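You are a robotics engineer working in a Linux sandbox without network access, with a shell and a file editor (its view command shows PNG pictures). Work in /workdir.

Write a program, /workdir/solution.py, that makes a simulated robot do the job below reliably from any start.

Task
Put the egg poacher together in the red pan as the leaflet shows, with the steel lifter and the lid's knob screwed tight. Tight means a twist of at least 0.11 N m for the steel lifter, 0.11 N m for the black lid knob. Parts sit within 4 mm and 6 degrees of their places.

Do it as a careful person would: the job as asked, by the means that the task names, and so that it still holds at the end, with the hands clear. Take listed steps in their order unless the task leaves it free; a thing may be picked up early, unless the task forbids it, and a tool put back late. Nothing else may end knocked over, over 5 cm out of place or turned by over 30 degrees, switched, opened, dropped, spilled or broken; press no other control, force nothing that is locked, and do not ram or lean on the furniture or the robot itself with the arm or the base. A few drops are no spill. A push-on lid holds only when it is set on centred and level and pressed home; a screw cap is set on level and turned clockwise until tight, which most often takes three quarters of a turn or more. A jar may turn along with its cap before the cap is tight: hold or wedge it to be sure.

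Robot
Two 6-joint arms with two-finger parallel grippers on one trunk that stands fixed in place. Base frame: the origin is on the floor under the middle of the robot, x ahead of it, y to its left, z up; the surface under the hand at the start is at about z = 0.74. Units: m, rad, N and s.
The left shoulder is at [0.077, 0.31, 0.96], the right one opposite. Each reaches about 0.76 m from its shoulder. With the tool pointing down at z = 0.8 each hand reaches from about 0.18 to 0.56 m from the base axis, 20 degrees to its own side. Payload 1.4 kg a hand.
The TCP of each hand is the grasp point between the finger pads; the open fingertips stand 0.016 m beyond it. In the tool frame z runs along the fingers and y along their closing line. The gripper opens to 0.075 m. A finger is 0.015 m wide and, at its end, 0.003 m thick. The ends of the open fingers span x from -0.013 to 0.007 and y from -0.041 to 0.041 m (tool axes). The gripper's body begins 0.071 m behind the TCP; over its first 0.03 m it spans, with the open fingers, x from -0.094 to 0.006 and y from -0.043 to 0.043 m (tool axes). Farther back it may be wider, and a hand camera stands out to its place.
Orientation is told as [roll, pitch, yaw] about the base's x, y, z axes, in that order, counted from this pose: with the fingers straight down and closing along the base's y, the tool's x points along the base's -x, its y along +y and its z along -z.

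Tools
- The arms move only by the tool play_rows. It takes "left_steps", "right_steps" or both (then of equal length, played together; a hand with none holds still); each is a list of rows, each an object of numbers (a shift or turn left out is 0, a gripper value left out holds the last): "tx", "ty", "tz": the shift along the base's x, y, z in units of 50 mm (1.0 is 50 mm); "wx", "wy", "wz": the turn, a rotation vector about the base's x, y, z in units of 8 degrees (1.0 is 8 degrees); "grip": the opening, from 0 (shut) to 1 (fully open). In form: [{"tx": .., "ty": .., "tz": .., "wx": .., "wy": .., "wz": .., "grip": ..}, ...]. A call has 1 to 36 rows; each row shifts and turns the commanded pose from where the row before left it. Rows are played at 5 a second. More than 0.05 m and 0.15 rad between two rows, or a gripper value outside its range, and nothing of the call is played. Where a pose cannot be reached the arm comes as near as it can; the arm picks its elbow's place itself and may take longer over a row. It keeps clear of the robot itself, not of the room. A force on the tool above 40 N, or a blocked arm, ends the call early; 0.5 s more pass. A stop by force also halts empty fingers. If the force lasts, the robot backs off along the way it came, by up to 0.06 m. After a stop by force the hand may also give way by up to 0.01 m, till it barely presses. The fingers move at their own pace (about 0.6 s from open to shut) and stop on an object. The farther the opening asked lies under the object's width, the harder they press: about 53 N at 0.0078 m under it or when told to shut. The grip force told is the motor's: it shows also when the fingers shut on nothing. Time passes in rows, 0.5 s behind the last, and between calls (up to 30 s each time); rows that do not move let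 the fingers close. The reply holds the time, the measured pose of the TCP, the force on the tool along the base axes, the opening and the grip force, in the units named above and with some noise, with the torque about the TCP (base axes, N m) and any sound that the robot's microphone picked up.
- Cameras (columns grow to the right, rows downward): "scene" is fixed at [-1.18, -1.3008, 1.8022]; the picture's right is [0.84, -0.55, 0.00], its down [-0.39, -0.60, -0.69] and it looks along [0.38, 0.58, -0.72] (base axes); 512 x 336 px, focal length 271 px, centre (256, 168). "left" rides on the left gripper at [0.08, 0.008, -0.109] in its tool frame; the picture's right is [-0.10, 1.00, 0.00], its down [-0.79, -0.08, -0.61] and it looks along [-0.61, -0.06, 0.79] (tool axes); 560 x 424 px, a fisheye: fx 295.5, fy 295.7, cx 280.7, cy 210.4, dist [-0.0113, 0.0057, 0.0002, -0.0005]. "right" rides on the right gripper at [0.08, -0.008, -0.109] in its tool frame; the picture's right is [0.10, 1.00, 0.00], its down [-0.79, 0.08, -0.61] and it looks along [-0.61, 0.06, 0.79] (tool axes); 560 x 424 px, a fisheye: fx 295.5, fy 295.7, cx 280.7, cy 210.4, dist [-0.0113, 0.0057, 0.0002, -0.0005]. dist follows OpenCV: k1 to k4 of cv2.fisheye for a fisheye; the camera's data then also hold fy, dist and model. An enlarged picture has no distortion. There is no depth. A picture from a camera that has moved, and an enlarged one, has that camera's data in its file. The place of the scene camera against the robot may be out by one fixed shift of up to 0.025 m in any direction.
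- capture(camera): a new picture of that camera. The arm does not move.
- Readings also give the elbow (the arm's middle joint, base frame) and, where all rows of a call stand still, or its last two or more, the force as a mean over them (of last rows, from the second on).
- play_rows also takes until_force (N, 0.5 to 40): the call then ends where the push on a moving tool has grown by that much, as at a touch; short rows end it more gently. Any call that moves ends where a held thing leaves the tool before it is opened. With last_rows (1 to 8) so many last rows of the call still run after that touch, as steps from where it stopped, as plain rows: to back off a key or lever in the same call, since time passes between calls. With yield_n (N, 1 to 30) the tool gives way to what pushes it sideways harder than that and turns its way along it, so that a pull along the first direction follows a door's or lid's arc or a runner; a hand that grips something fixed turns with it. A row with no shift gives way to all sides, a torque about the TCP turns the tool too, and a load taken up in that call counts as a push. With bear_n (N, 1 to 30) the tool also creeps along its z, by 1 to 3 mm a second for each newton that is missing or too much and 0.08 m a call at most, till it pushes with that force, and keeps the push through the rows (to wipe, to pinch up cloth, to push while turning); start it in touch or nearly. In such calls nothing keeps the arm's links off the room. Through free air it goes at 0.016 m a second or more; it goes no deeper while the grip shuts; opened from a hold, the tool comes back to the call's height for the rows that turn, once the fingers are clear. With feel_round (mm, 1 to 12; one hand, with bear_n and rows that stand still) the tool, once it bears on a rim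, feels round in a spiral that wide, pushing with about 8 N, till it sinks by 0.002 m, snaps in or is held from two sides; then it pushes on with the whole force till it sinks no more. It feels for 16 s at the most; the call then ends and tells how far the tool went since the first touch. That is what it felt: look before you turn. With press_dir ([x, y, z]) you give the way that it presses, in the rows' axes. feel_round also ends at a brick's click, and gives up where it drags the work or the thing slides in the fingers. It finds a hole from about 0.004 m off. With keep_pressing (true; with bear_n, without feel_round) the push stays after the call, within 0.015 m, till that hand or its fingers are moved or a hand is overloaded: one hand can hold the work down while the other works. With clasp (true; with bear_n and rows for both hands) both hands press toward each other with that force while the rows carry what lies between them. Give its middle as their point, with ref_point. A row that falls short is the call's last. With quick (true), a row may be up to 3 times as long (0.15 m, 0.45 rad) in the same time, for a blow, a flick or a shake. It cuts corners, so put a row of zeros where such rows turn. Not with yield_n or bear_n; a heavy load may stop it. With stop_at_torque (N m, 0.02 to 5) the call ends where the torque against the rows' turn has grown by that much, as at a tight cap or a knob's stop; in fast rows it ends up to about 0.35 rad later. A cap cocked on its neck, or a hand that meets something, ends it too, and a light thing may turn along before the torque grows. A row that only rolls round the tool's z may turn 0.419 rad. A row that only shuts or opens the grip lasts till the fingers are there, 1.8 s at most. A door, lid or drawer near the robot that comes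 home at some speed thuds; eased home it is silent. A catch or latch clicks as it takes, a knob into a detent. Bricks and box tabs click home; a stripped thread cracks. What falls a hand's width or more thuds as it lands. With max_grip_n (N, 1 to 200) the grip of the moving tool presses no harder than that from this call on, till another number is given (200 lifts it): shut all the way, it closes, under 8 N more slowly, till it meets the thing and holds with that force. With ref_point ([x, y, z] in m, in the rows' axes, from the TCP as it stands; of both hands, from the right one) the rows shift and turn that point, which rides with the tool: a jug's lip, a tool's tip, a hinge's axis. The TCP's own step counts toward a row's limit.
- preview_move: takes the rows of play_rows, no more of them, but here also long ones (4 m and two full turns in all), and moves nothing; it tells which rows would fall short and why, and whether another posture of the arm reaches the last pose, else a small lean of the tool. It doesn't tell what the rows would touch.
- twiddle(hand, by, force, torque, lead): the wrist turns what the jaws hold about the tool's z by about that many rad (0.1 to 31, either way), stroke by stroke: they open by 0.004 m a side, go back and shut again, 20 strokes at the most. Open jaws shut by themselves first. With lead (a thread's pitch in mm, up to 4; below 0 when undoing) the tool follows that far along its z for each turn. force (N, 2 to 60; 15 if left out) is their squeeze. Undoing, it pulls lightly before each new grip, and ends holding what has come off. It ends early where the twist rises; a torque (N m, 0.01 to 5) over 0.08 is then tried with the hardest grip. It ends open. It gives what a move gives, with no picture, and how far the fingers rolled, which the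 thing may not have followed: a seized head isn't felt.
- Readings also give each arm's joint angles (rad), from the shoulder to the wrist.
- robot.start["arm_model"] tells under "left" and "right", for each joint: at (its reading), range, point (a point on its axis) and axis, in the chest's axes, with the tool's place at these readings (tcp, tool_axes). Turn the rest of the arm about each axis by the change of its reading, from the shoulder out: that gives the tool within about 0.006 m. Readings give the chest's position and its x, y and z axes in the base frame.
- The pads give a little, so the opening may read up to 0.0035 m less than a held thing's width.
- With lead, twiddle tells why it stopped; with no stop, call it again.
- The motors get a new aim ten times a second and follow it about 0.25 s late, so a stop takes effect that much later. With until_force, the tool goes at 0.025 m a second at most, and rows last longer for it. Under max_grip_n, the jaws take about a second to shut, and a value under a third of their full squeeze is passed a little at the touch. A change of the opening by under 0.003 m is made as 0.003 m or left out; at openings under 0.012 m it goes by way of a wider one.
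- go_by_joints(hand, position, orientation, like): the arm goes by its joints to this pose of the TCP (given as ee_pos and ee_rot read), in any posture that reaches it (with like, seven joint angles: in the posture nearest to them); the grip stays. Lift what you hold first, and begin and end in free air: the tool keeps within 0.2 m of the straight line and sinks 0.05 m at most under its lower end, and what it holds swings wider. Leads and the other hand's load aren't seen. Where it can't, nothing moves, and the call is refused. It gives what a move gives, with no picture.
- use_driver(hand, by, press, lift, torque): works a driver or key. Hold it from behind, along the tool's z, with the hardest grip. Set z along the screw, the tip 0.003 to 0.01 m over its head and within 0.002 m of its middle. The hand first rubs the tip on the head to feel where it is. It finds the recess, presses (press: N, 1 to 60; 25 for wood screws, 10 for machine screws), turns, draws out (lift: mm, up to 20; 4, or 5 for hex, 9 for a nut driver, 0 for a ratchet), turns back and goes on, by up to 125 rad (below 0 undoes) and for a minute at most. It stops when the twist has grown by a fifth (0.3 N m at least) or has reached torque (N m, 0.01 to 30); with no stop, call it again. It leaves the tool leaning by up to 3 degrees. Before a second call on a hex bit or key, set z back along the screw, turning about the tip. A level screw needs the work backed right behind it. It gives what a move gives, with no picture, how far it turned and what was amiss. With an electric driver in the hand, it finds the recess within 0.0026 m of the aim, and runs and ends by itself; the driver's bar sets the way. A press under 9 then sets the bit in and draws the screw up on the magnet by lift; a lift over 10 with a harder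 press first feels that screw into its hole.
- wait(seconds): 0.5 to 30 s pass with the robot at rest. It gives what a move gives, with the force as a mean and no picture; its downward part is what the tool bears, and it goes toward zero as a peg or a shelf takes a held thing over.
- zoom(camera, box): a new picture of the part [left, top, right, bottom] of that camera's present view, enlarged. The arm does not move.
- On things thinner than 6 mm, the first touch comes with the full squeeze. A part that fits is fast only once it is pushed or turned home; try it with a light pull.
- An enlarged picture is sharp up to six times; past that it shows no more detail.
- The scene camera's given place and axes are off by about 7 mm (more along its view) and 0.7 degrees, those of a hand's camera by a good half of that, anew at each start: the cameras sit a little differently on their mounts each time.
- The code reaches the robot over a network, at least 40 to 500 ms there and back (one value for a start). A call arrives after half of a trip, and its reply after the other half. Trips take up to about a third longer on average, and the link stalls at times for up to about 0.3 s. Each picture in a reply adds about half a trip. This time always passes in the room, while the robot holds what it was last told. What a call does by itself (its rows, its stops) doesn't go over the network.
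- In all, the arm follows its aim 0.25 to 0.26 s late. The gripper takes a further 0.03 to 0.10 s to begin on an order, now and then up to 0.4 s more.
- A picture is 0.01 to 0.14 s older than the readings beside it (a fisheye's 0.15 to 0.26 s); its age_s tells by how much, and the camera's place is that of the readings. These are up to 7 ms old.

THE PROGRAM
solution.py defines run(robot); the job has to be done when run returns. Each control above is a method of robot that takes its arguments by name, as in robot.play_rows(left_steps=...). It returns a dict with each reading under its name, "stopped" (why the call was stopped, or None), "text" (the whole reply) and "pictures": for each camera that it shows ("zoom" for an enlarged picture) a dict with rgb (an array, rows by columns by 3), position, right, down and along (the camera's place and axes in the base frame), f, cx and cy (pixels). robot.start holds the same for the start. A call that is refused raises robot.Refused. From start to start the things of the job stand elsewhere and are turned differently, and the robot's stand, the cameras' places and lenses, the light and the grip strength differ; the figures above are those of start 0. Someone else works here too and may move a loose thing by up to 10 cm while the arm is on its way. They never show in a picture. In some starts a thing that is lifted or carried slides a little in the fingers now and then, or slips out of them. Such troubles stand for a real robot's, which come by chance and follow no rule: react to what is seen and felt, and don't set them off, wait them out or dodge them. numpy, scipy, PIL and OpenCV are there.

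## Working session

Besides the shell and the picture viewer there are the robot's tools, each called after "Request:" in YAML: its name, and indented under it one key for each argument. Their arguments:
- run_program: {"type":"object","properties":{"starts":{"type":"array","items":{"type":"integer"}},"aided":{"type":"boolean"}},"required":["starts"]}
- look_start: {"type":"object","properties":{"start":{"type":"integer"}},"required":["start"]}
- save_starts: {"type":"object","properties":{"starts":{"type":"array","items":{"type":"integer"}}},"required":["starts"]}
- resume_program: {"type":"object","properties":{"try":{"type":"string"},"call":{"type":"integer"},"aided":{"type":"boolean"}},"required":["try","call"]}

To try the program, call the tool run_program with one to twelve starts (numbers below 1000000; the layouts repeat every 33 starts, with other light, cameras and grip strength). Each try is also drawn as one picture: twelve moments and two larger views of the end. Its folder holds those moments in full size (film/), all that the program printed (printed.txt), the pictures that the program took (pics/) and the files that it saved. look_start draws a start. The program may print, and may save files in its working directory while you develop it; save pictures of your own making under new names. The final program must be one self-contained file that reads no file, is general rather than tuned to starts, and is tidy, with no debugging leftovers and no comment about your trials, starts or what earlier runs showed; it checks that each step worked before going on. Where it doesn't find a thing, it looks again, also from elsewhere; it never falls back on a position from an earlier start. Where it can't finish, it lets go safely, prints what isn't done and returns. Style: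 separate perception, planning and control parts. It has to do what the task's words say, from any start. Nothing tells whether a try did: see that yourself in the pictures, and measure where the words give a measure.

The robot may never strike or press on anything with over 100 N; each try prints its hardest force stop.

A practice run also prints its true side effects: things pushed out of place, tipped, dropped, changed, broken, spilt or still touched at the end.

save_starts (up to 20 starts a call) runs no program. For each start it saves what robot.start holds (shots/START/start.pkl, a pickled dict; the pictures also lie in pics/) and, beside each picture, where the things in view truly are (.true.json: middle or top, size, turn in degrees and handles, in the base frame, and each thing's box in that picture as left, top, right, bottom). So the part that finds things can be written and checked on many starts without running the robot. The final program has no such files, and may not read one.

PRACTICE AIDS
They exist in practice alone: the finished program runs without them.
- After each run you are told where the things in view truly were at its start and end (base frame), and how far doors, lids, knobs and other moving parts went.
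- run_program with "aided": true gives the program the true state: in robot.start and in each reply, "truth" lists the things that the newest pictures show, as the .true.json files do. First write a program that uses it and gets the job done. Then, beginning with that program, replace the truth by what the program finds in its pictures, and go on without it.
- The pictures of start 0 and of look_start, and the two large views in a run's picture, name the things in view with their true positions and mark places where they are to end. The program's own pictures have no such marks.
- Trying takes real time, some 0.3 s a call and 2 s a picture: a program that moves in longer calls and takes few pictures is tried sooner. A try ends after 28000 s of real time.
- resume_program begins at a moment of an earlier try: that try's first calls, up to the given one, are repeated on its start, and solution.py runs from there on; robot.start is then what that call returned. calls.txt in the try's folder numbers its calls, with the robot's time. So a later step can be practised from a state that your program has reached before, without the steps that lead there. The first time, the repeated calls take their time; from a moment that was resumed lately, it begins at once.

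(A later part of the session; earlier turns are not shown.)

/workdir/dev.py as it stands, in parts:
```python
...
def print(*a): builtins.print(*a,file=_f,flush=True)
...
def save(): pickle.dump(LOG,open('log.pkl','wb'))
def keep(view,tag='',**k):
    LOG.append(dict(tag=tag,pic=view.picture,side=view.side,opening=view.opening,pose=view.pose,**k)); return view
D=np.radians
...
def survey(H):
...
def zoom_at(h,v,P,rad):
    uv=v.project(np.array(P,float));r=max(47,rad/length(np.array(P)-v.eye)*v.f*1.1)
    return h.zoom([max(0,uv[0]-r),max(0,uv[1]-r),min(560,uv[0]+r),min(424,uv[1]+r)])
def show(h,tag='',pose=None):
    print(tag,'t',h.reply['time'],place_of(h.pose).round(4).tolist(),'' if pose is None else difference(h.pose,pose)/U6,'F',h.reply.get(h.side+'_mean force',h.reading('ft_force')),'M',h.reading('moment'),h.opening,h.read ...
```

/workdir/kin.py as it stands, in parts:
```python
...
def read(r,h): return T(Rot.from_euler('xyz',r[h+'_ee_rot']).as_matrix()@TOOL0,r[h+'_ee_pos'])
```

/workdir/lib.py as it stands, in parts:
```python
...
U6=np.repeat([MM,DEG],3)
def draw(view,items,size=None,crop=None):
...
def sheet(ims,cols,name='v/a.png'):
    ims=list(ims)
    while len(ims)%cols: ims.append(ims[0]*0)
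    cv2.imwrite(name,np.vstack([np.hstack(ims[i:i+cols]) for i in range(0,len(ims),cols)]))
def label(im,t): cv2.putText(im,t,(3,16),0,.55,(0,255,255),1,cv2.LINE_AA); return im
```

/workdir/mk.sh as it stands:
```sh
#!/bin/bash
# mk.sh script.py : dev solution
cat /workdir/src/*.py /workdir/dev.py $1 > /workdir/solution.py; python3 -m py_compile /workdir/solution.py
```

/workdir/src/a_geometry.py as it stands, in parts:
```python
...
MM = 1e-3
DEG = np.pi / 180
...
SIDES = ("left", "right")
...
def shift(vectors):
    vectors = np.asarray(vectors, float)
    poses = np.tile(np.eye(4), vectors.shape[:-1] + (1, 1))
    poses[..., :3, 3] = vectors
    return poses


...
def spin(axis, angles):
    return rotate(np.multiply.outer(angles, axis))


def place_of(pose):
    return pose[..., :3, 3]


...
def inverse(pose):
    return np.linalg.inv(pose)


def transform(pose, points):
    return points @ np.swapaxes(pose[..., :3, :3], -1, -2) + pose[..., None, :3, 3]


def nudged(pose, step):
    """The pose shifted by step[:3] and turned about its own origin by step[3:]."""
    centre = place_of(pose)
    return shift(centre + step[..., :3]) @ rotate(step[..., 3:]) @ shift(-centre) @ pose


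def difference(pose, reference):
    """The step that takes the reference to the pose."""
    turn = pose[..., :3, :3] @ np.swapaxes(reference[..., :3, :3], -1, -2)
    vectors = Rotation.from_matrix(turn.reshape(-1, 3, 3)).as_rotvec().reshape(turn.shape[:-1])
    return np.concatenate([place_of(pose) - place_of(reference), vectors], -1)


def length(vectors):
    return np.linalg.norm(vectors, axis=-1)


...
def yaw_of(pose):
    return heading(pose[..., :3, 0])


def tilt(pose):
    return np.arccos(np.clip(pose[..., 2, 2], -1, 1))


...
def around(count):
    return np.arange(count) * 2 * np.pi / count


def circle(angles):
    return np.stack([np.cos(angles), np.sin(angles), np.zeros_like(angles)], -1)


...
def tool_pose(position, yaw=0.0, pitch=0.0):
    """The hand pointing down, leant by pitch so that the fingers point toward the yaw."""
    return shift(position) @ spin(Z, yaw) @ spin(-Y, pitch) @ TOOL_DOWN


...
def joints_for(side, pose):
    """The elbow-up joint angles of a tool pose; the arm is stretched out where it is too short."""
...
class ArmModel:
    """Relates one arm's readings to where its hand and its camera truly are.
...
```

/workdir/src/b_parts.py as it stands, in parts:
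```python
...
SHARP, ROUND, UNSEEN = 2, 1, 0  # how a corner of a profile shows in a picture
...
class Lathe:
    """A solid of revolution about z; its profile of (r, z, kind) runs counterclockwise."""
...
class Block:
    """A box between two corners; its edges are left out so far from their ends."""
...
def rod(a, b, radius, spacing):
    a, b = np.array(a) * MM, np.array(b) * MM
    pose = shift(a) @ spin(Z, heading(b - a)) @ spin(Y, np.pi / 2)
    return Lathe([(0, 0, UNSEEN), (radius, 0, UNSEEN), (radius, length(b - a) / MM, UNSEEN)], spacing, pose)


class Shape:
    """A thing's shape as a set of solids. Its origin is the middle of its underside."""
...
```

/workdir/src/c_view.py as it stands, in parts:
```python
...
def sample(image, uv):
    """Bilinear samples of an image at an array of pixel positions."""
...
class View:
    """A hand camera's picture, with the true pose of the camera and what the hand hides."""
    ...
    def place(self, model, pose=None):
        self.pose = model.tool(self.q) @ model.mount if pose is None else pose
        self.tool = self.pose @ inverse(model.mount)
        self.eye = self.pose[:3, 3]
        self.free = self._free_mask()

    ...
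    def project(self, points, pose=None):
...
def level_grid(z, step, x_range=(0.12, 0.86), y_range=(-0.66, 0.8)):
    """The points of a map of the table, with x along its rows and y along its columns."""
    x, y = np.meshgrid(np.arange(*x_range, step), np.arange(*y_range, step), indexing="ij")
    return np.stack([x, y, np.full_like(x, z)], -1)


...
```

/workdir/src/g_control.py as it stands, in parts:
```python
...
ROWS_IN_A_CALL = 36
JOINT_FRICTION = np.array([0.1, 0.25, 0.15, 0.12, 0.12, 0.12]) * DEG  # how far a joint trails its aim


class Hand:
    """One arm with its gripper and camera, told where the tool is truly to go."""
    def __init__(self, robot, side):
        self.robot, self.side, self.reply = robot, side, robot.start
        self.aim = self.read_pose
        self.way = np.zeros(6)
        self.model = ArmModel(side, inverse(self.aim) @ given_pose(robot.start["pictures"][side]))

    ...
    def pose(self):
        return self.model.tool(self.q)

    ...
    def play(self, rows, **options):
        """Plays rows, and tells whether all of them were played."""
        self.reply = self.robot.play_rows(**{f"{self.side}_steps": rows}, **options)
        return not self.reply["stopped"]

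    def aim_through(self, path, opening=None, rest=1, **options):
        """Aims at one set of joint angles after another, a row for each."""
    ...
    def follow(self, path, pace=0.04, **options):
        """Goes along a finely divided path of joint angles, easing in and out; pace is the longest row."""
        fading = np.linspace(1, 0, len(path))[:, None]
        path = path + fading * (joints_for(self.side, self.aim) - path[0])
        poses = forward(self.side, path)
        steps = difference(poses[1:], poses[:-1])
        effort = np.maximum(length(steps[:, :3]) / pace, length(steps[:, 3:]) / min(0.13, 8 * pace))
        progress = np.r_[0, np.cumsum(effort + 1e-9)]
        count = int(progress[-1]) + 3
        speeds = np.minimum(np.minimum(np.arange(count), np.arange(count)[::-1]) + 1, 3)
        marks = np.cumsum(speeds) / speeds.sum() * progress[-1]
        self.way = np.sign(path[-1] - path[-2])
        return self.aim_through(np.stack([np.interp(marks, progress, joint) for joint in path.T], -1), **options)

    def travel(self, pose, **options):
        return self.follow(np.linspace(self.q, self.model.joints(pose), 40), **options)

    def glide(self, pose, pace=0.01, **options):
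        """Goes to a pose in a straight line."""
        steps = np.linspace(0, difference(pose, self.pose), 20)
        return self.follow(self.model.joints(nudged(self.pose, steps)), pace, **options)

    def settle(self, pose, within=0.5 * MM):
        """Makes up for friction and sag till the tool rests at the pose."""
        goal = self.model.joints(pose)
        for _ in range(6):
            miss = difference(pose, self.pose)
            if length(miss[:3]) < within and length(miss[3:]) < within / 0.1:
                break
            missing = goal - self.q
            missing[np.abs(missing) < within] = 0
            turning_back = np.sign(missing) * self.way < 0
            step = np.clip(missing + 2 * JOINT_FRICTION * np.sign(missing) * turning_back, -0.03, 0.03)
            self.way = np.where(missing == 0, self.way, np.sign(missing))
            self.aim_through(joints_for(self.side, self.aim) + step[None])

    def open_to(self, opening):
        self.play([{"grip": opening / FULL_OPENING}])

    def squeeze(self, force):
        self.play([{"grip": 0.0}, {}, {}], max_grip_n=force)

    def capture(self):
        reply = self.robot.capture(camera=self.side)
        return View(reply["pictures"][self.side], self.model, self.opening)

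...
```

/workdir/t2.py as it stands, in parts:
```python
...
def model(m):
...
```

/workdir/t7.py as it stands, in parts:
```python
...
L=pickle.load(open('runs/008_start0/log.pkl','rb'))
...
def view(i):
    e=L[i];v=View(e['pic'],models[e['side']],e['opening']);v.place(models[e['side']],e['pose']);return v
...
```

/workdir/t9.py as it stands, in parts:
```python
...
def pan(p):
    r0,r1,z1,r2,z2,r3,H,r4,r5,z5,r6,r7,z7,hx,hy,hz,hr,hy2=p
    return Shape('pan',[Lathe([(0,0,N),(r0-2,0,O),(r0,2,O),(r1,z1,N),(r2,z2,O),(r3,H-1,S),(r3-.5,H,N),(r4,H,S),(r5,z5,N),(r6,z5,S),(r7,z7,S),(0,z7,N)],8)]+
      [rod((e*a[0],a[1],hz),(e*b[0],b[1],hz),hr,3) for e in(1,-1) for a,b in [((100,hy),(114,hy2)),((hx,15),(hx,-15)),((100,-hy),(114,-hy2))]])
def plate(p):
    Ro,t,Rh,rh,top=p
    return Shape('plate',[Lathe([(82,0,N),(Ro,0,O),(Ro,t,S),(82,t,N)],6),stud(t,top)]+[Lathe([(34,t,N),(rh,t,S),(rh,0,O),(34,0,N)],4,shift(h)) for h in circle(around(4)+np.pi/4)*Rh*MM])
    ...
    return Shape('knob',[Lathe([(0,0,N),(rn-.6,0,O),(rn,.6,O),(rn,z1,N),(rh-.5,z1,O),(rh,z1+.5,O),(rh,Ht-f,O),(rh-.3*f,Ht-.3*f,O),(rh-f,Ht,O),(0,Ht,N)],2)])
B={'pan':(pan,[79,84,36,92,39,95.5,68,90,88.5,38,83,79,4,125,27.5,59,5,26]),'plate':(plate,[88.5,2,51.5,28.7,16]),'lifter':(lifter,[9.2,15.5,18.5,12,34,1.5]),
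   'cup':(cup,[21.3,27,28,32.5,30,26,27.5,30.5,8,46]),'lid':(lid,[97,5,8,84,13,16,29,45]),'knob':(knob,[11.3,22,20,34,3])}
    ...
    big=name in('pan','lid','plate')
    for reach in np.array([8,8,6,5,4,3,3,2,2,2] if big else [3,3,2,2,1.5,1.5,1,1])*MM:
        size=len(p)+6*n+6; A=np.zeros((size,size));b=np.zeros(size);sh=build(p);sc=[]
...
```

View /workdir/v/a.png

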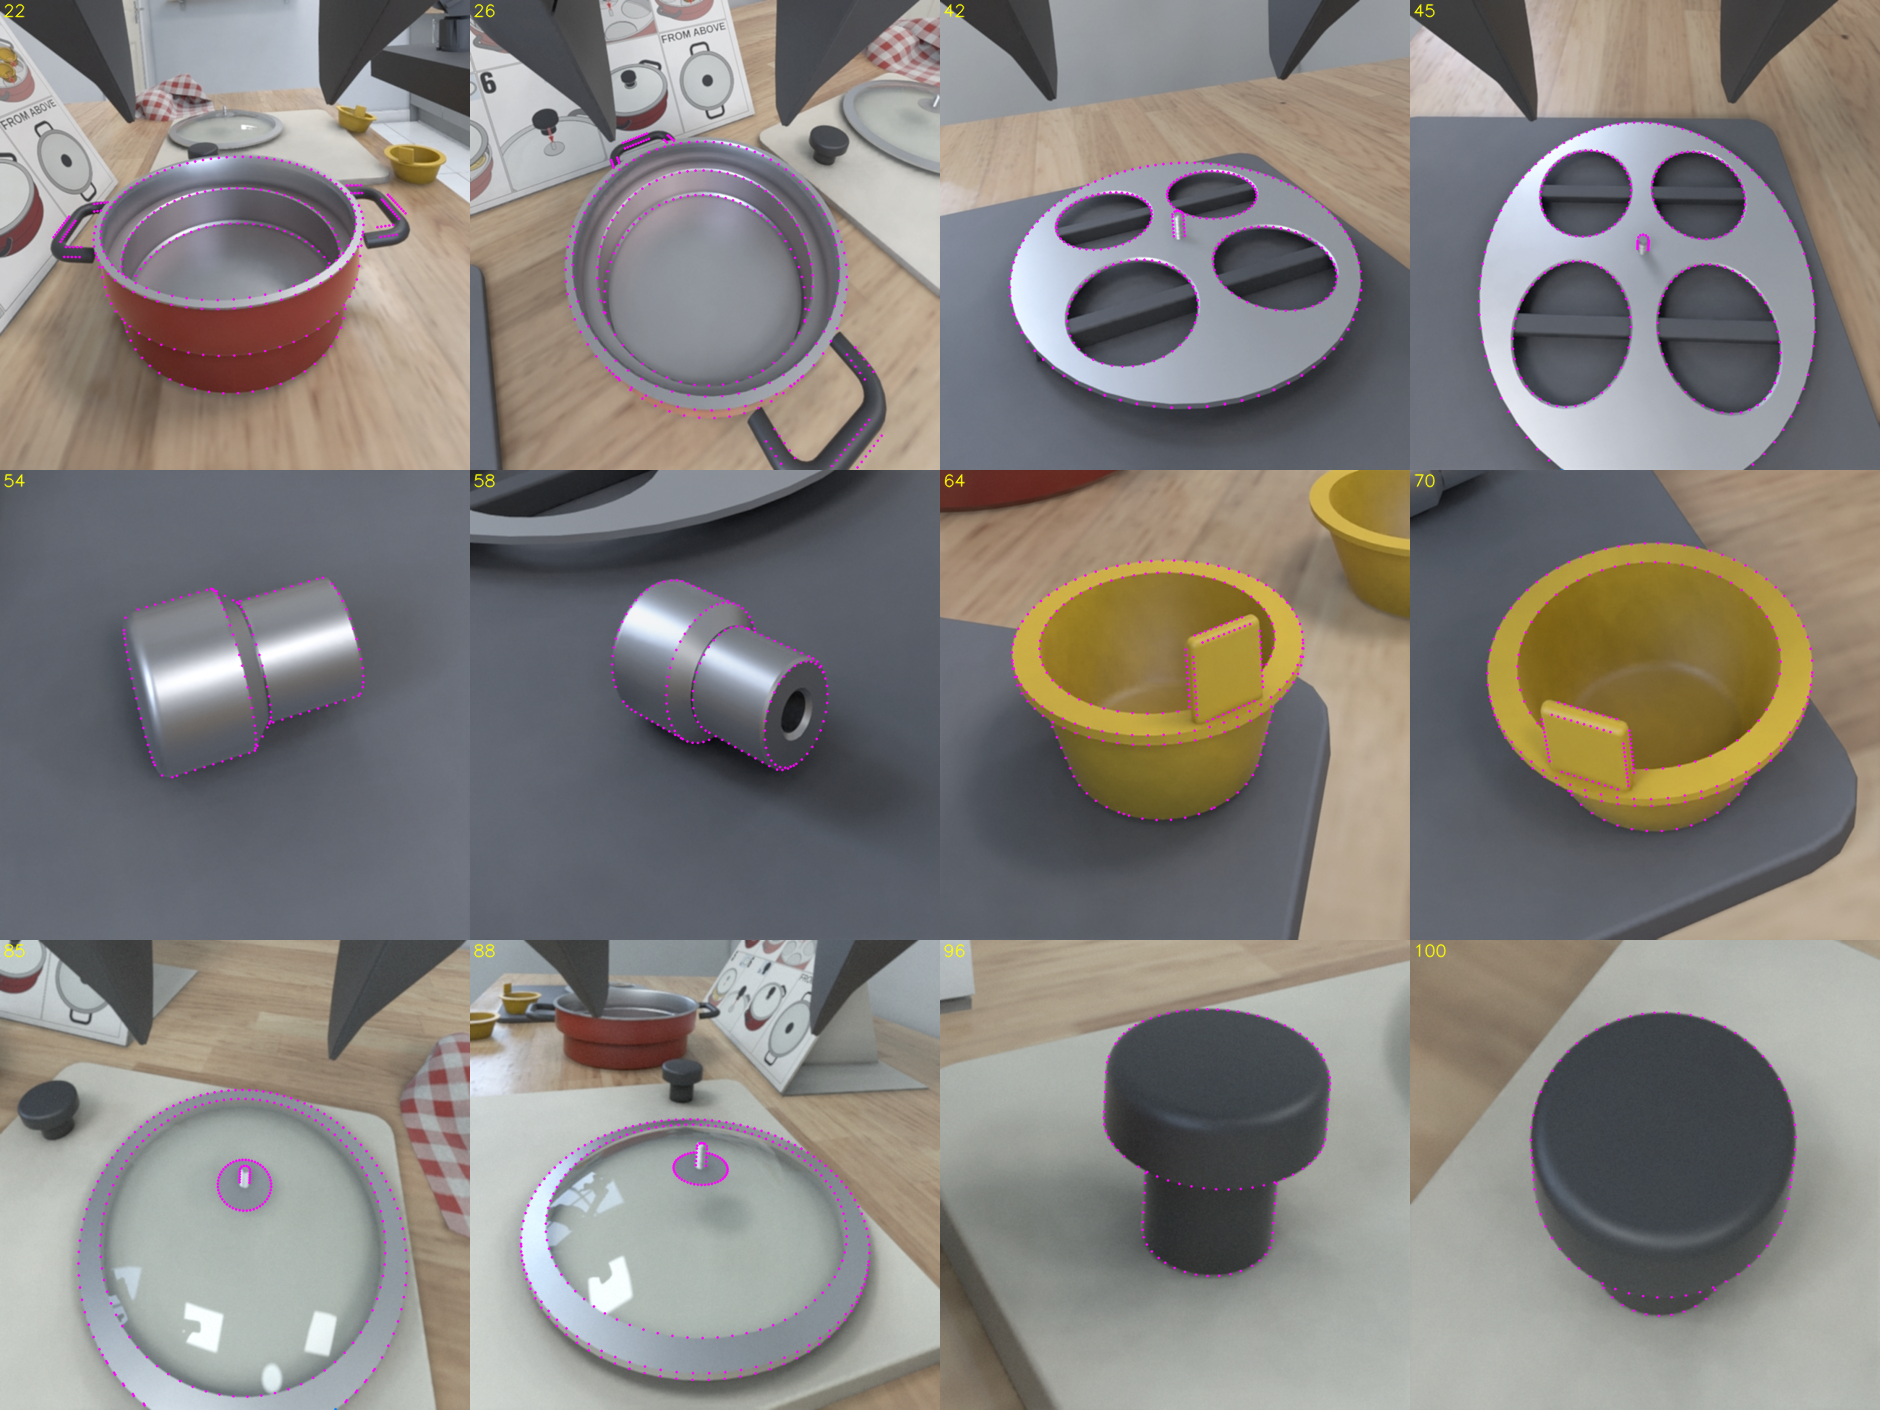

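```bash
cd /workdir; sed -i "s/(pan,\[79,84,36,92,39,95.5,68,90,88.5,38,83,79,4,125,27.5,59,5,26\])/(pan,[82,83,36,93,37,96,67,91,90,39,80.3,80,3,125,29,51,5,27.5])/; s/(plate,\[88.5,2,51.5,28.7,16\])/(plate,[88.7,2,50,28.8,16])/; s/np.array(\[8,8,6,5,4,3,3,2,2,2\] if big/np.array(([1.5,1.5,1.2,1.2,1.2] if name=='plate' else [5,4,3,3,2,2,2,1.5]) if big/" t9.py; python3 t9.py pan plate
```

```text
pan [ 82.6   83.43  35.99  92.23  35.65  96.01  66.65  91.53  90.    38.67  80.23  80.98   1.29 125.65  30.12  48.97   4.95  28.78] 
  sd [0.22 1.76 2.   0.19 0.42 0.12 0.33 0.11 2.   0.36 0.49 0.26 0.41 0.18 0.3  0.35 0.07 0.33] 
  base [0.4824, 0.0837, 0.7408] 0.3886519729085085 std [0.69 1.28 0.94 0.2  0.09 0.1 ] [0.73 0.7  0.72 0.72]
plate [88.85  0.73 50.2  29.01 15.29] 
  sd [0.18 0.03 0.1  0.06 0.1 ] 
  base [0.4907, 0.4401, 0.7601] 0.23956723966639043 std [0.78 0.49 1.03 0.26 0.14 0.15] [0.88 0.8  0.77 0.87 0.76 0.87 0.84 0.69 0.7  0.83 0.66 0.89]
```

View /workdir/v/a.png

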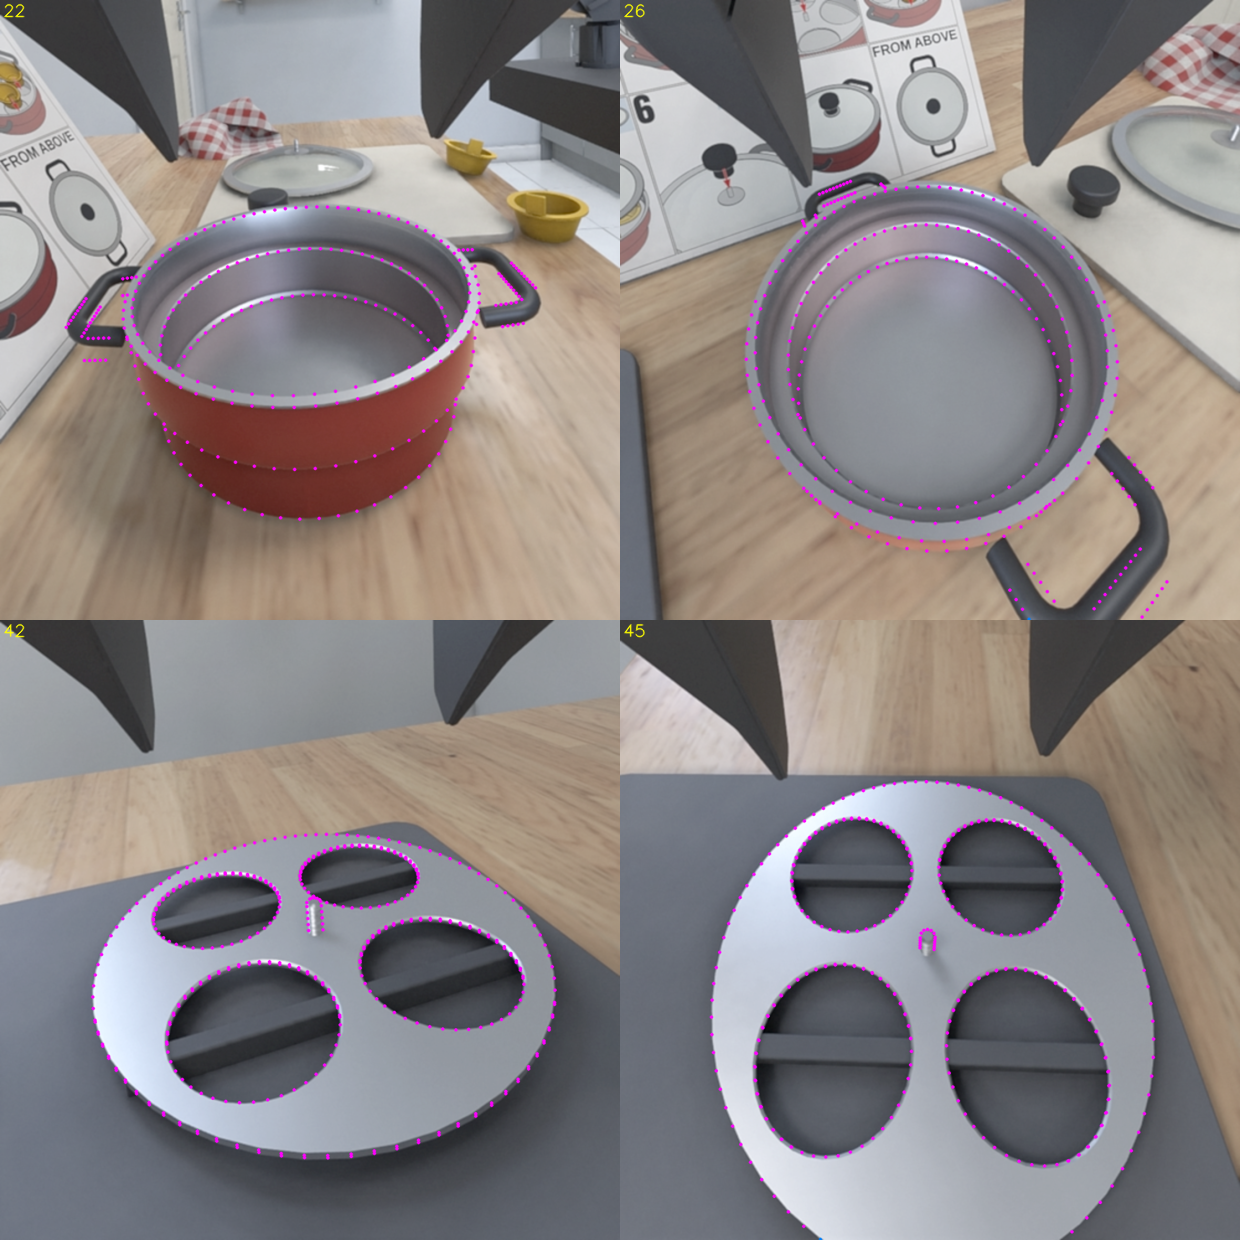

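```bash
cd /workdir; cat > t10.py <<'EOF'
from t8 import *
R=pickle.load(open('R.pkl','rb'))
o=[]
for z in (0.792,0.796,0.80):
    g=level_grid(z,0.0005,(0.33,0.64),(0.0,0.17))
    im=np.stack([sample(view(i).rgb,view(i).project(g)).max(-1) for i in (22,26,28)],-1)
    im=np.uint8(np.clip(im*1.6,0,255)).copy()
    for x in (-130,-120,-110,-100,100,110,120,130): cv2.line(im,(0,int((0.4824+x*MM-.33)/.0005)),(400,int((0.4824+x*MM-.33)/.0005)),(0,255,0),1)
    for y in (-30,-20,20,30): cv2.line(im,(int((0.0837+y*MM)/.0005),0),(int((0.0837+y*MM)/.0005),700),(0,255,0),1)
    o.append(im)
p=dict(R['plate'])[42]
a=cv2.resize(L[43]['pic']['rgb'][::-1,::-1,::-1],(620,620))
cv2.imwrite('v/a.png',np.hstack(o+[a[:o[0].shape[0]]]))
EOF
python3 t10.py
```

```text
(no output)
```

View /workdir/v/a.png

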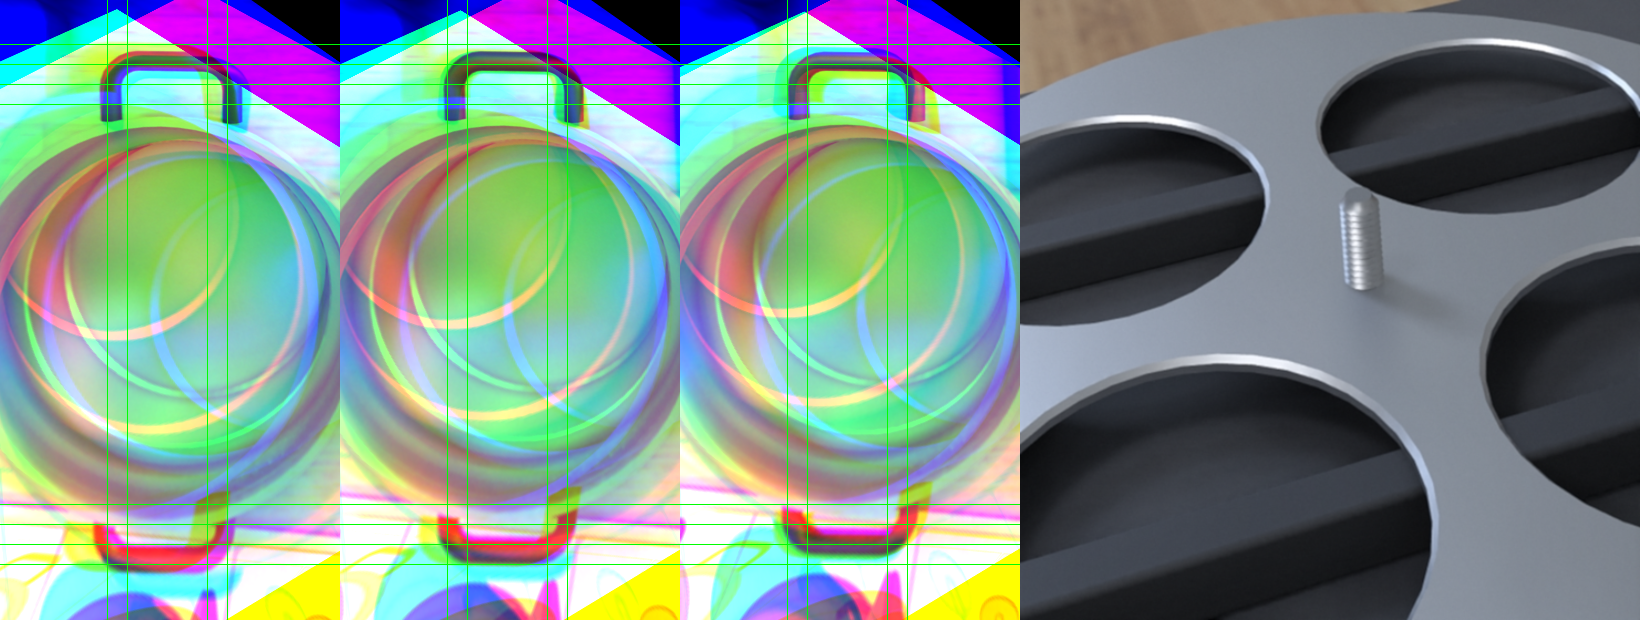

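```bash
cd /workdir; sed -i "s/125,29,51,5,27.5\])/122,30,55.5,4.7,30])/; s/((100,hy),(114,hy2))/((99,hy),(111,hy))/; s/((100,-hy),(114,-hy2))/((99,-hy),(111,-hy))/; s/Ro,t,Rh,rh,top=p/Ro,t,Rh,rh,top=p;t=1.6/; s/\[5,4,3,3,2,2,2,1.5\]/[3,3,2,2,2,1.5]/" t9.py; python3 t9.py pan plate
```

```text
pan [ 82.71  82.58  36.01  92.32  35.61  96.    66.52  91.52  90.    38.51  80.24  80.74   1.38 121.79  29.73  53.71   4.75  30.  ] 
  sd [0.24 2.   2.   0.22 0.41 0.17 0.34 0.16 2.   0.35 0.16 0.28 0.41 0.22 0.13 0.34 0.05 2.  ] 
  base [0.4823, 0.0837, 0.741] 0.39585192084532234 std [0.73 1.23 0.93 0.18 0.15 0.07] [0.73 0.74 0.77 0.8 ]
plate [88.92  2.   50.32 29.13 16.06] 
  sd [0.18 2.   0.1  0.06 0.09] 
  base [0.4908, 0.4401, 0.759] 0.23646397490516016 std [0.78 0.56 1.02 0.24 0.15 0.1 ] [0.85 0.73 0.7  0.83 0.72 0.85 0.8  0.74 0.7  0.79 0.69 0.84]
```

```bash
cd /workdir; cat > src/b_shapes.py <<'EOF'
def stud(foot, top):
    return Lathe([(3, foot, ROUND), (3, top - 1, ROUND), (2.2, top, ROUND), (0, top, UNSEEN)], 2.5)


def pan_handle(end):
    bars = (((97, 30), (113, 30)), ((122, 19), (122, -19)), ((97, -30), (113, -30)))
    return [rod((end * a[0], a[1], 54.7), (end * b[0], b[1], 54.7), 4.8, 4) for a, b in bars]


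LEDGE, RIM, PLATE_TOP, FLANGE, LID_LIP, LID_TOP = np.array([39.5, 67.5, 1.6, 27, 6.5, 29]) * MM
STUD_LENGTH = 14.4 * MM
HOLES = circle(around(4) + np.pi / 4) * 50.1 * MM

PAN = Shape("pan", [
    Lathe([(0, 0, UNSEEN), (80.7, 1, ROUND), (82.7, 3, ROUND), (82.7, 36.6, UNSEEN), (92.3, 36.6, ROUND),
           (96, 66.5, SHARP), (95.5, 67.5, UNSEEN), (91.5, 67.5, SHARP), (89.8, 39.5, UNSEEN),
           (80.2, 39.5, SHARP), (80.2, 2.4, UNSEEN), (0, 2.4, UNSEEN)], 9),
    *pan_handle(1), *pan_handle(-1)])
PLATE = Shape("cup plate", [
    Lathe([(82, 0, UNSEEN), (88.6, 0, ROUND), (88.6, 1.6, SHARP), (82, 1.6, UNSEEN)], 8), stud(1.6, 16),
    *(Lathe([(34, 1.6, UNSEEN), (29, 1.6, SHARP), (29, 0, ROUND), (34, 0, UNSEEN)], 6, shift(hole))
      for hole in HOLES)])
LIFTER = Shape("steel lifter", [
    Lathe([(0, 0, UNSEEN), (8.4, 0, SHARP), (9, 0.6, ROUND), (9, 15.5, SHARP), (12, 19, SHARP), (12, 32, ROUND),
           (11.4, 33.4, ROUND), (10, 34, ROUND), (0, 34, UNSEEN)], 2)])
CUP = Shape("cup", [
    Lathe([(0, 0, UNSEEN), (20.1, 0, ROUND), (22.1, 2, ROUND), (29, 27, UNSEEN), (32.5, 27, ROUND),
           (32.5, 29, SHARP), (26.4, 29, SHARP), (20, 2, UNSEEN), (0, 2, UNSEEN)], 4),
    Block((27.6, -7.8, 29), (30.5, 7.8, 45.6), 1.6, 1.6)])
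LID = Shape("glass lid", [
    Lathe([(85, 0, UNSEEN), (88, 0, ROUND), (88, 6.5, UNSEEN), (97, 6.5, ROUND), (97, 9.4, SHARP),
           (85.3, 11, SHARP), (85, 0, UNSEEN)], 8),
    Lathe([(0, 27, UNSEEN), (16.1, 27, UNSEEN), (16.1, 29, SHARP), (0, 29, UNSEEN)], 3), stud(29, 43.4)])
KNOB = Shape("lid knob", [
    Lathe([(0, 0, UNSEEN), (11.3, 0, ROUND), (11.9, 0.6, ROUND), (11.9, 21.7, UNSEEN), (19.5, 21.7, ROUND),
           (20, 22.2, ROUND), (20, 31.4, ROUND), (19.2, 33.2, ROUND), (17.4, 34, ROUND), (0, 34, UNSEEN)], 2.5)])
BOARD = Shape("board", [Block((-150, -150, 0), (150, 150, 10), 12, 20)])


EOF
python3 - <<'EOF'
s=open('/workdir/src/g_control.py').read()
a=s.index('    def settle(');b=s.index('    def open_to')
s=s[:a]+'''    def settle(self, pose, within=0.5 * MM):
        """Makes up for friction and sag till the tool rests at the pose."""
        for _ in range(8):
            miss = difference(pose, self.pose)
            level, height, turn = length(miss[:2]) > within, abs(miss[2]) > 2 * within, length(miss[3:]) > 0.6 * DEG
            if not (level or height or turn):
                break
            step = np.clip(miss * np.repeat([level, height, turn], [2, 1, 3]), -0.01, 0.01)
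            self.aim_through(joints_for(self.side, nudged(self.aim, step))[None])

'''+s[b:]
s=s.replace('''JOINT_FRICTION = np.array([0.1, 0.25, 0.15, 0.12, 0.12, 0.12]) * DEG  # how far a joint trails its aim
''','').replace('''        self.way = np.zeros(6)
''','').replace('''        self.way = np.sign(path[-1] - path[-2])
''','').replace('''        return not self.reply["stopped"]''','''        return not self.reply["stopped"] and not any("out of reach" in key for key in self.reply)''')
open('/workdir/src/g_control.py','w').write(s)
EOF
cat >> dev.py <<'EOF'
PAD=np.array([0.3,0,11])*MM
def grasp(point,az,pitch): return tool_pose(point,az,pitch)@shift(-PAD)
def tip(p): return (5*np.cos(p)+7.4*abs(np.sin(p)))*MM
GAUGE=spin(Z,-0.85*DEG)
def closeup(h,shape,pose,tag,spread=(2,2,2,1,1,2),others=(),rad=None,at=None):
    v=keep(h.capture(),tag+'_wide'); z=zoom_at(h,v,transform(pose,(shape.middle if at is None else at)[None])[0],rad or shape.radius*1.2)
    p,s=fit(shape,pose,[z],np.array(spread)*U6,others); keep(z,tag,items=[(shape.name,p)])
    print(tag,'fit',place_of(p).round(4).tolist(),'yaw',round(yaw_of(p)/DEG,1),'tilt',round(tilt(p)/DEG,1),'moved',difference(p,pose)/U6,'score',round(s,2))
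    return p
def up(M,d): return shift((0,0,d))@M
EOF
cat > e/e4.py <<'EOF'
from types import SimpleNamespace as NS
def run(robot):
    H={s:Hand(robot,s) for s in SIDES}
    V=survey(H); h=H['left']
    def near(p): return sorted(V,key=lambda v:length(v.eye-place_of(p)))[:6]
    pan=GAUGE@shift((0.484,0.09,0.74)); pan=fit(PAN,pan,near(pan),np.array([5,5,1,.3,.3,3])*U6)[0]
    plate=GAUGE@shift((0.485,0.445,0.759))@spin(Z,2*DEG); plate=fit(PLATE,plate,near(plate),np.array([5,5,1,.3,.3,3])*U6)[0]
    p=D(22); g=grasp((0,0,PLATE_TOP+2.5*MM+tip(p)),0,p)
    h.travel(up(plate@g,0.09),opening=0.03); plate=closeup(h,PLATE,plate,'plate')
    h.glide(up(plate@g,0.02)); h.settle(up(plate@g,0.02)); plate=closeup(h,PLATE,plate,'plate',rad=0.07)
    h.glide(plate@g); show(h,'down',plate@g); h.settle(plate@g); show(h,'settled',plate@g)
    h.squeeze(60); show(h,'squeezed',plate@g); held=inverse(h.pose)@plate
    h.glide(up(plate@g,0.075),rest=3); show(h,'lifted',up(plate@g,0.075))
    held2=inverse(h.pose)@closeup(h,PLATE,h.pose@held,'held',rad=0.07); held=held2
    goal=pan@shift((0,0,LEDGE)); T=goal@inverse(held)
    h.travel(up(T,0.055),rest=3); show(h,'over',up(T,0.055))
    held=inverse(h.pose)@closeup(h,PLATE,h.pose@held,'held',rad=0.07)
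    pan=closeup(h,PAN,pan,'pan',others=[NS(shape=PLATE,pose=h.pose@held)])
    goal=pan@shift((0,0,LEDGE)); T=goal@inverse(held)
    h.glide(up(T,0.035)); h.settle(up(T,0.035)); show(h,'over',up(T,0.035))
    for d in (0.02,0.01,0.004,0,-0.003,-0.006):
        h.glide(up(T,d),pace=0.004,rest=3); show(h,'down %g'%d,T)
    h.open_to(0.03); show(h,'open',T)
    h.glide(up(T,0.06)); plate=closeup(h,PLATE,goal,'plate in',others=[NS(shape=PAN,pose=pan)]); pan=closeup(h,PAN,pan,'pan')
    print('plate in pan',difference(plate,pan)/U6)
    print('STATE',dict(pan=pan.round(5).tolist(),plate=plate.round(5).tolist(),models={s:(H[s].model.given_mount.round(6).tolist(),H[s].model.errors.round(6).tolist()) for s in SIDES}))
    save()
EOF
./mk.sh e/e4.py
cat > sh.py <<'EOF'
from lib import *
import re
d=sorted(glob.glob('runs/*'))[-1] if sys.argv[1]=='-' else glob.glob('runs/%s*'%sys.argv[1])[0]
L=pickle.load(open(d+'/log.pkl','rb'))
cal=[e for e in L if e['tag']=='cal'][0]
models={s:ArmModel(s,*cal['models'][s]) for s in SIDES}
SH={s.name:s for s in (PAN,PLATE,LIFTER,CUP,LID,KNOB,BOARD)}
def view(i):
    e=L[i];v=View(e['pic'],models[e['side']],e['opening']);v.place(models[e['side']],e['pose']);return v
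if __name__=='__main__':
    a=sys.argv[2]
    if re.fullmatch(r'[\d,:]+',a): idx=[i for t in a.split(',') for i in (range(*map(int,t.split(':'))) if ':' in t else [int(t)]) if i<len(L) and 'pic' in L[i]]
    else: idx=[i for i,e in enumerate(L) if 'pic' in e and re.fullmatch(a,e['tag'])]
    n=len(idx);cols=int(sys.argv[3]) if len(sys.argv)>3 else (3 if n<=6 else 4 if n<=12 else 6); size=min(560,1600//cols)
    sheet([label(draw(view(i),[(SH[k],p) for k,p in L[i].get('items',[])],size),'%d %s'%(i,L[i]['tag'])) for i in idx],cols); print(idx)
EOF
```

```text
(no output)
```

Request:
run_program:
  starts: [0]
  aided: true

```text
start 0: the program ran to its end; ended at 132 s after 87 calls; force stops 0; side effects: none; picture: runs/011_start0/film.png
truly, at the start (base frame, m): red poacher pan middle [0.484, 0.09, 0.774], turned -90.0 degrees; cup plate middle [0.485, 0.445, 0.767], turned -88.0 degrees; poaching cup middle [0.33, 0.277, 0.773], turned 139.0 degrees; poaching cup middle [0.282, 0.173, 0.763], turned 163.0 degrees; poaching cup middle [0.267, -0.24, 0.767], turned 77.0 degrees; poaching cup middle [0.26, -0.07, 0.763], turned 46.0 degrees; glass lid middle [0.485, -0.251, 0.773], turned -90.0 degrees; steel lifter middle [0.433, 0.306, 0.762], turned 102.0 degrees; black lid knob middle [0.514, -0.095, 0.767], turned 46.0 degrees; cream draining board middle [0.439, -0.205, 0.745], turned -90.0 degrees; grey draining board middle [0.44, 0.395, 0.749], turned -88.0 degrees
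truly, at the end (base frame, m): red poacher pan middle [0.484, 0.09, 0.774], turned -90.0 degrees; cup plate middle [0.483, 0.089, 0.788], turned -90.0 degrees; poaching cup middle [0.33, 0.277, 0.773], turned 139.0 degrees; poaching cup middle [0.282, 0.173, 0.763], turned 163.0 degrees; poaching cup middle [0.267, -0.24, 0.767], turned 77.0 degrees; poaching cup middle [0.26, -0.07, 0.763], turned 46.0 degrees; glass lid middle [0.485, -0.251, 0.773], turned -90.0 degrees; steel lifter middle [0.431, 0.306, 0.762], turned -177.0 degrees; black lid knob middle [0.514, -0.095, 0.767], turned 46.0 degrees; leaflet middle [0.739, 0.111, 0.873], turned -95.0 degrees; cream draining board middle [0.439, -0.205, 0.745], turned -90.0 degrees; grey draining board middle [0.44, 0.395, 0.749], turned -88.0 degrees; napkin middle [0.627, -0.47, 0.763], its own corners [[0.633, -0.485, 0.741], [0.69, -0.551, 0.745], [0.702, -0.479, 0.771], [0.507, -0.383, 0.743]], 23% lying open
```

```bash
cd /workdir; grep -v STATE runs/011_start0/log.txt | cut -c1-220; tail -1 runs/011_start0/calls.txt; python3 sh.py - '(plate|held|pan|plate in)'
```

```text
fit 0.7175922333406919
plate fit [0.4907, 0.4385, 0.7591] yaw 1.3 tilt 0.3 moved [ 1.45 -0.06  0.44 -0.   -0.4  -0.17] score 0.86
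plate fit [0.4905, 0.4384, 0.7594] yaw 1.3 tilt 0.6 moved [-0.21 -0.11  0.32 -0.01 -0.31  0.02] score 0.7
down t 90.4 [0.488, 0.4388, 0.7842] [ 1.54  0.43  3.01  0.11 -0.18  0.2 ] F [0.3 0.4 0.1] M [-0.01  0.02  0.02] 0.0297 0.1 None
settled t 98.3 [0.4878, 0.4389, 0.7822] [ 1.36  0.52  1.01  0.1  -0.01  0.2 ] F [-0.5  0.   0.7] M [0.   0.02 0.01] 0.0297 0.1 None
squeezed t 99.7 [0.4882, 0.4386, 0.7822] [ 1.76  0.22  1.01  0.11 -0.06 -0.08] F [0.14, 0.05, 0.05] M [-0.09  0.04  0.01] 0.0043 52.8 None
lifted t 102.9 [0.4824, 0.4371, 0.8485] [-4.05 -1.27 -7.72 -0.2   1.    0.09] F [-0.33, -0.13, -1.27] M [ 0.01 -0.02  0.04] 0.0043 53.0 None
held fit [0.4847, 0.4369, 0.8257] yaw 1.4 tilt 0.9 moved [ 0.4   0.08 -0.   -0.    0.34 -0.1 ] score 0.67
over t 106.8 [0.4775, 0.0849, 0.8561] [-2.22  0.58 -1.68  0.18  0.43  0.06] F [-1.05, 0.37, -0.76] M [ 0.    0.03 -0.02] 0.0043 53.6 None
held fit [0.4794, 0.0851, 0.8332] yaw -1.1 tilt 0.5 moved [-0.54  0.23 -0.13  0.11  0.03 -0.02] score 0.71
pan fit [0.482, 0.0823, 0.7405] yaw -1.4 tilt 0.8 moved [-0.37 -1.89 -0.05 -0.81  0.02 -0.3 ] score 0.74
over t 115.1 [0.4803, 0.0829, 0.8383] [ 0.4  -0.27  0.39  0.2   0.28  0.03] F [-1.  -0.1 -1.1] M [ 0.02 -0.02  0.04] 0.0043 53.1 None
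down 0.02 t 118.0 [0.4789, 0.0835, 0.8238] [-0.94  0.37 20.9   0.2  -0.06  0.03] F [0.07, -0.03, -0.72] M [ 0.   -0.03 -0.01] 0.0043 52.7 None
down 0.01 t 120.2 [0.4789, 0.0834, 0.8135] [-0.99  0.23 10.6   0.2  -0.06  0.03] F [0.18, -0.06, -0.61] M [ 0.02 -0.02  0.03] 0.0043 52.9 None
down 0.004 t 122.2 [0.4787, 0.0836, 0.8069] [-1.15  0.38  4.    0.2   0.05  0.09] F [0.47, 0.02, -0.44] M [ 0.   -0.01  0.01] 0.0043 53.2 None
down 0 t 124.2 [0.4787, 0.0838, 0.8038] [-1.14  0.6   0.9   0.2  -0.06  0.03] F [-0.56, 0.16, -0.34] M [-0.02  0.02 -0.01] 0.0043 52.5 None
down -0.003 t 125.9 [0.4789, 0.0837, 0.8034] [-0.95  0.5   0.51  0.2  -0.17  0.03] F [-0.23, 0.44, 0.03] M [ 0.1   0.01 -0.03] 0.0043 52.8 None
down -0.006 t 127.7 [0.4794, 0.0836, 0.8027] [-0.45  0.4  -0.19  0.2  -0.23  0.03] F [-0.41, 0.35, 1.84] M [ 0.13  0.04 -0.01] 0.0043 53.6 None
open t 128.7 [0.4798, 0.0834, 0.8024] [-0.07  0.19 -0.49  0.1  -0.34  0.05] F [-0.75, 0.49, 0.94] M [-0.02  0.01  0.03] 0.0302 0.2 None
plate in fit [0.4819, 0.0833, 0.7802] yaw -1.1 tilt 0.4 moved [-0.04  0.41  0.2   0.67 -0.39  0.39] score 0.79
pan fit [0.482, 0.0836, 0.74] yaw -1.0 tilt 0.6 moved [ 0.05  1.23 -0.44  0.41  0.46  0.43] score 0.68
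plate in pan [-0.12 -0.27 40.14  0.26 -0.85 -0.05]
87 131.9 s zoom
[22, 24, 26, 28, 30, 32, 34]
```

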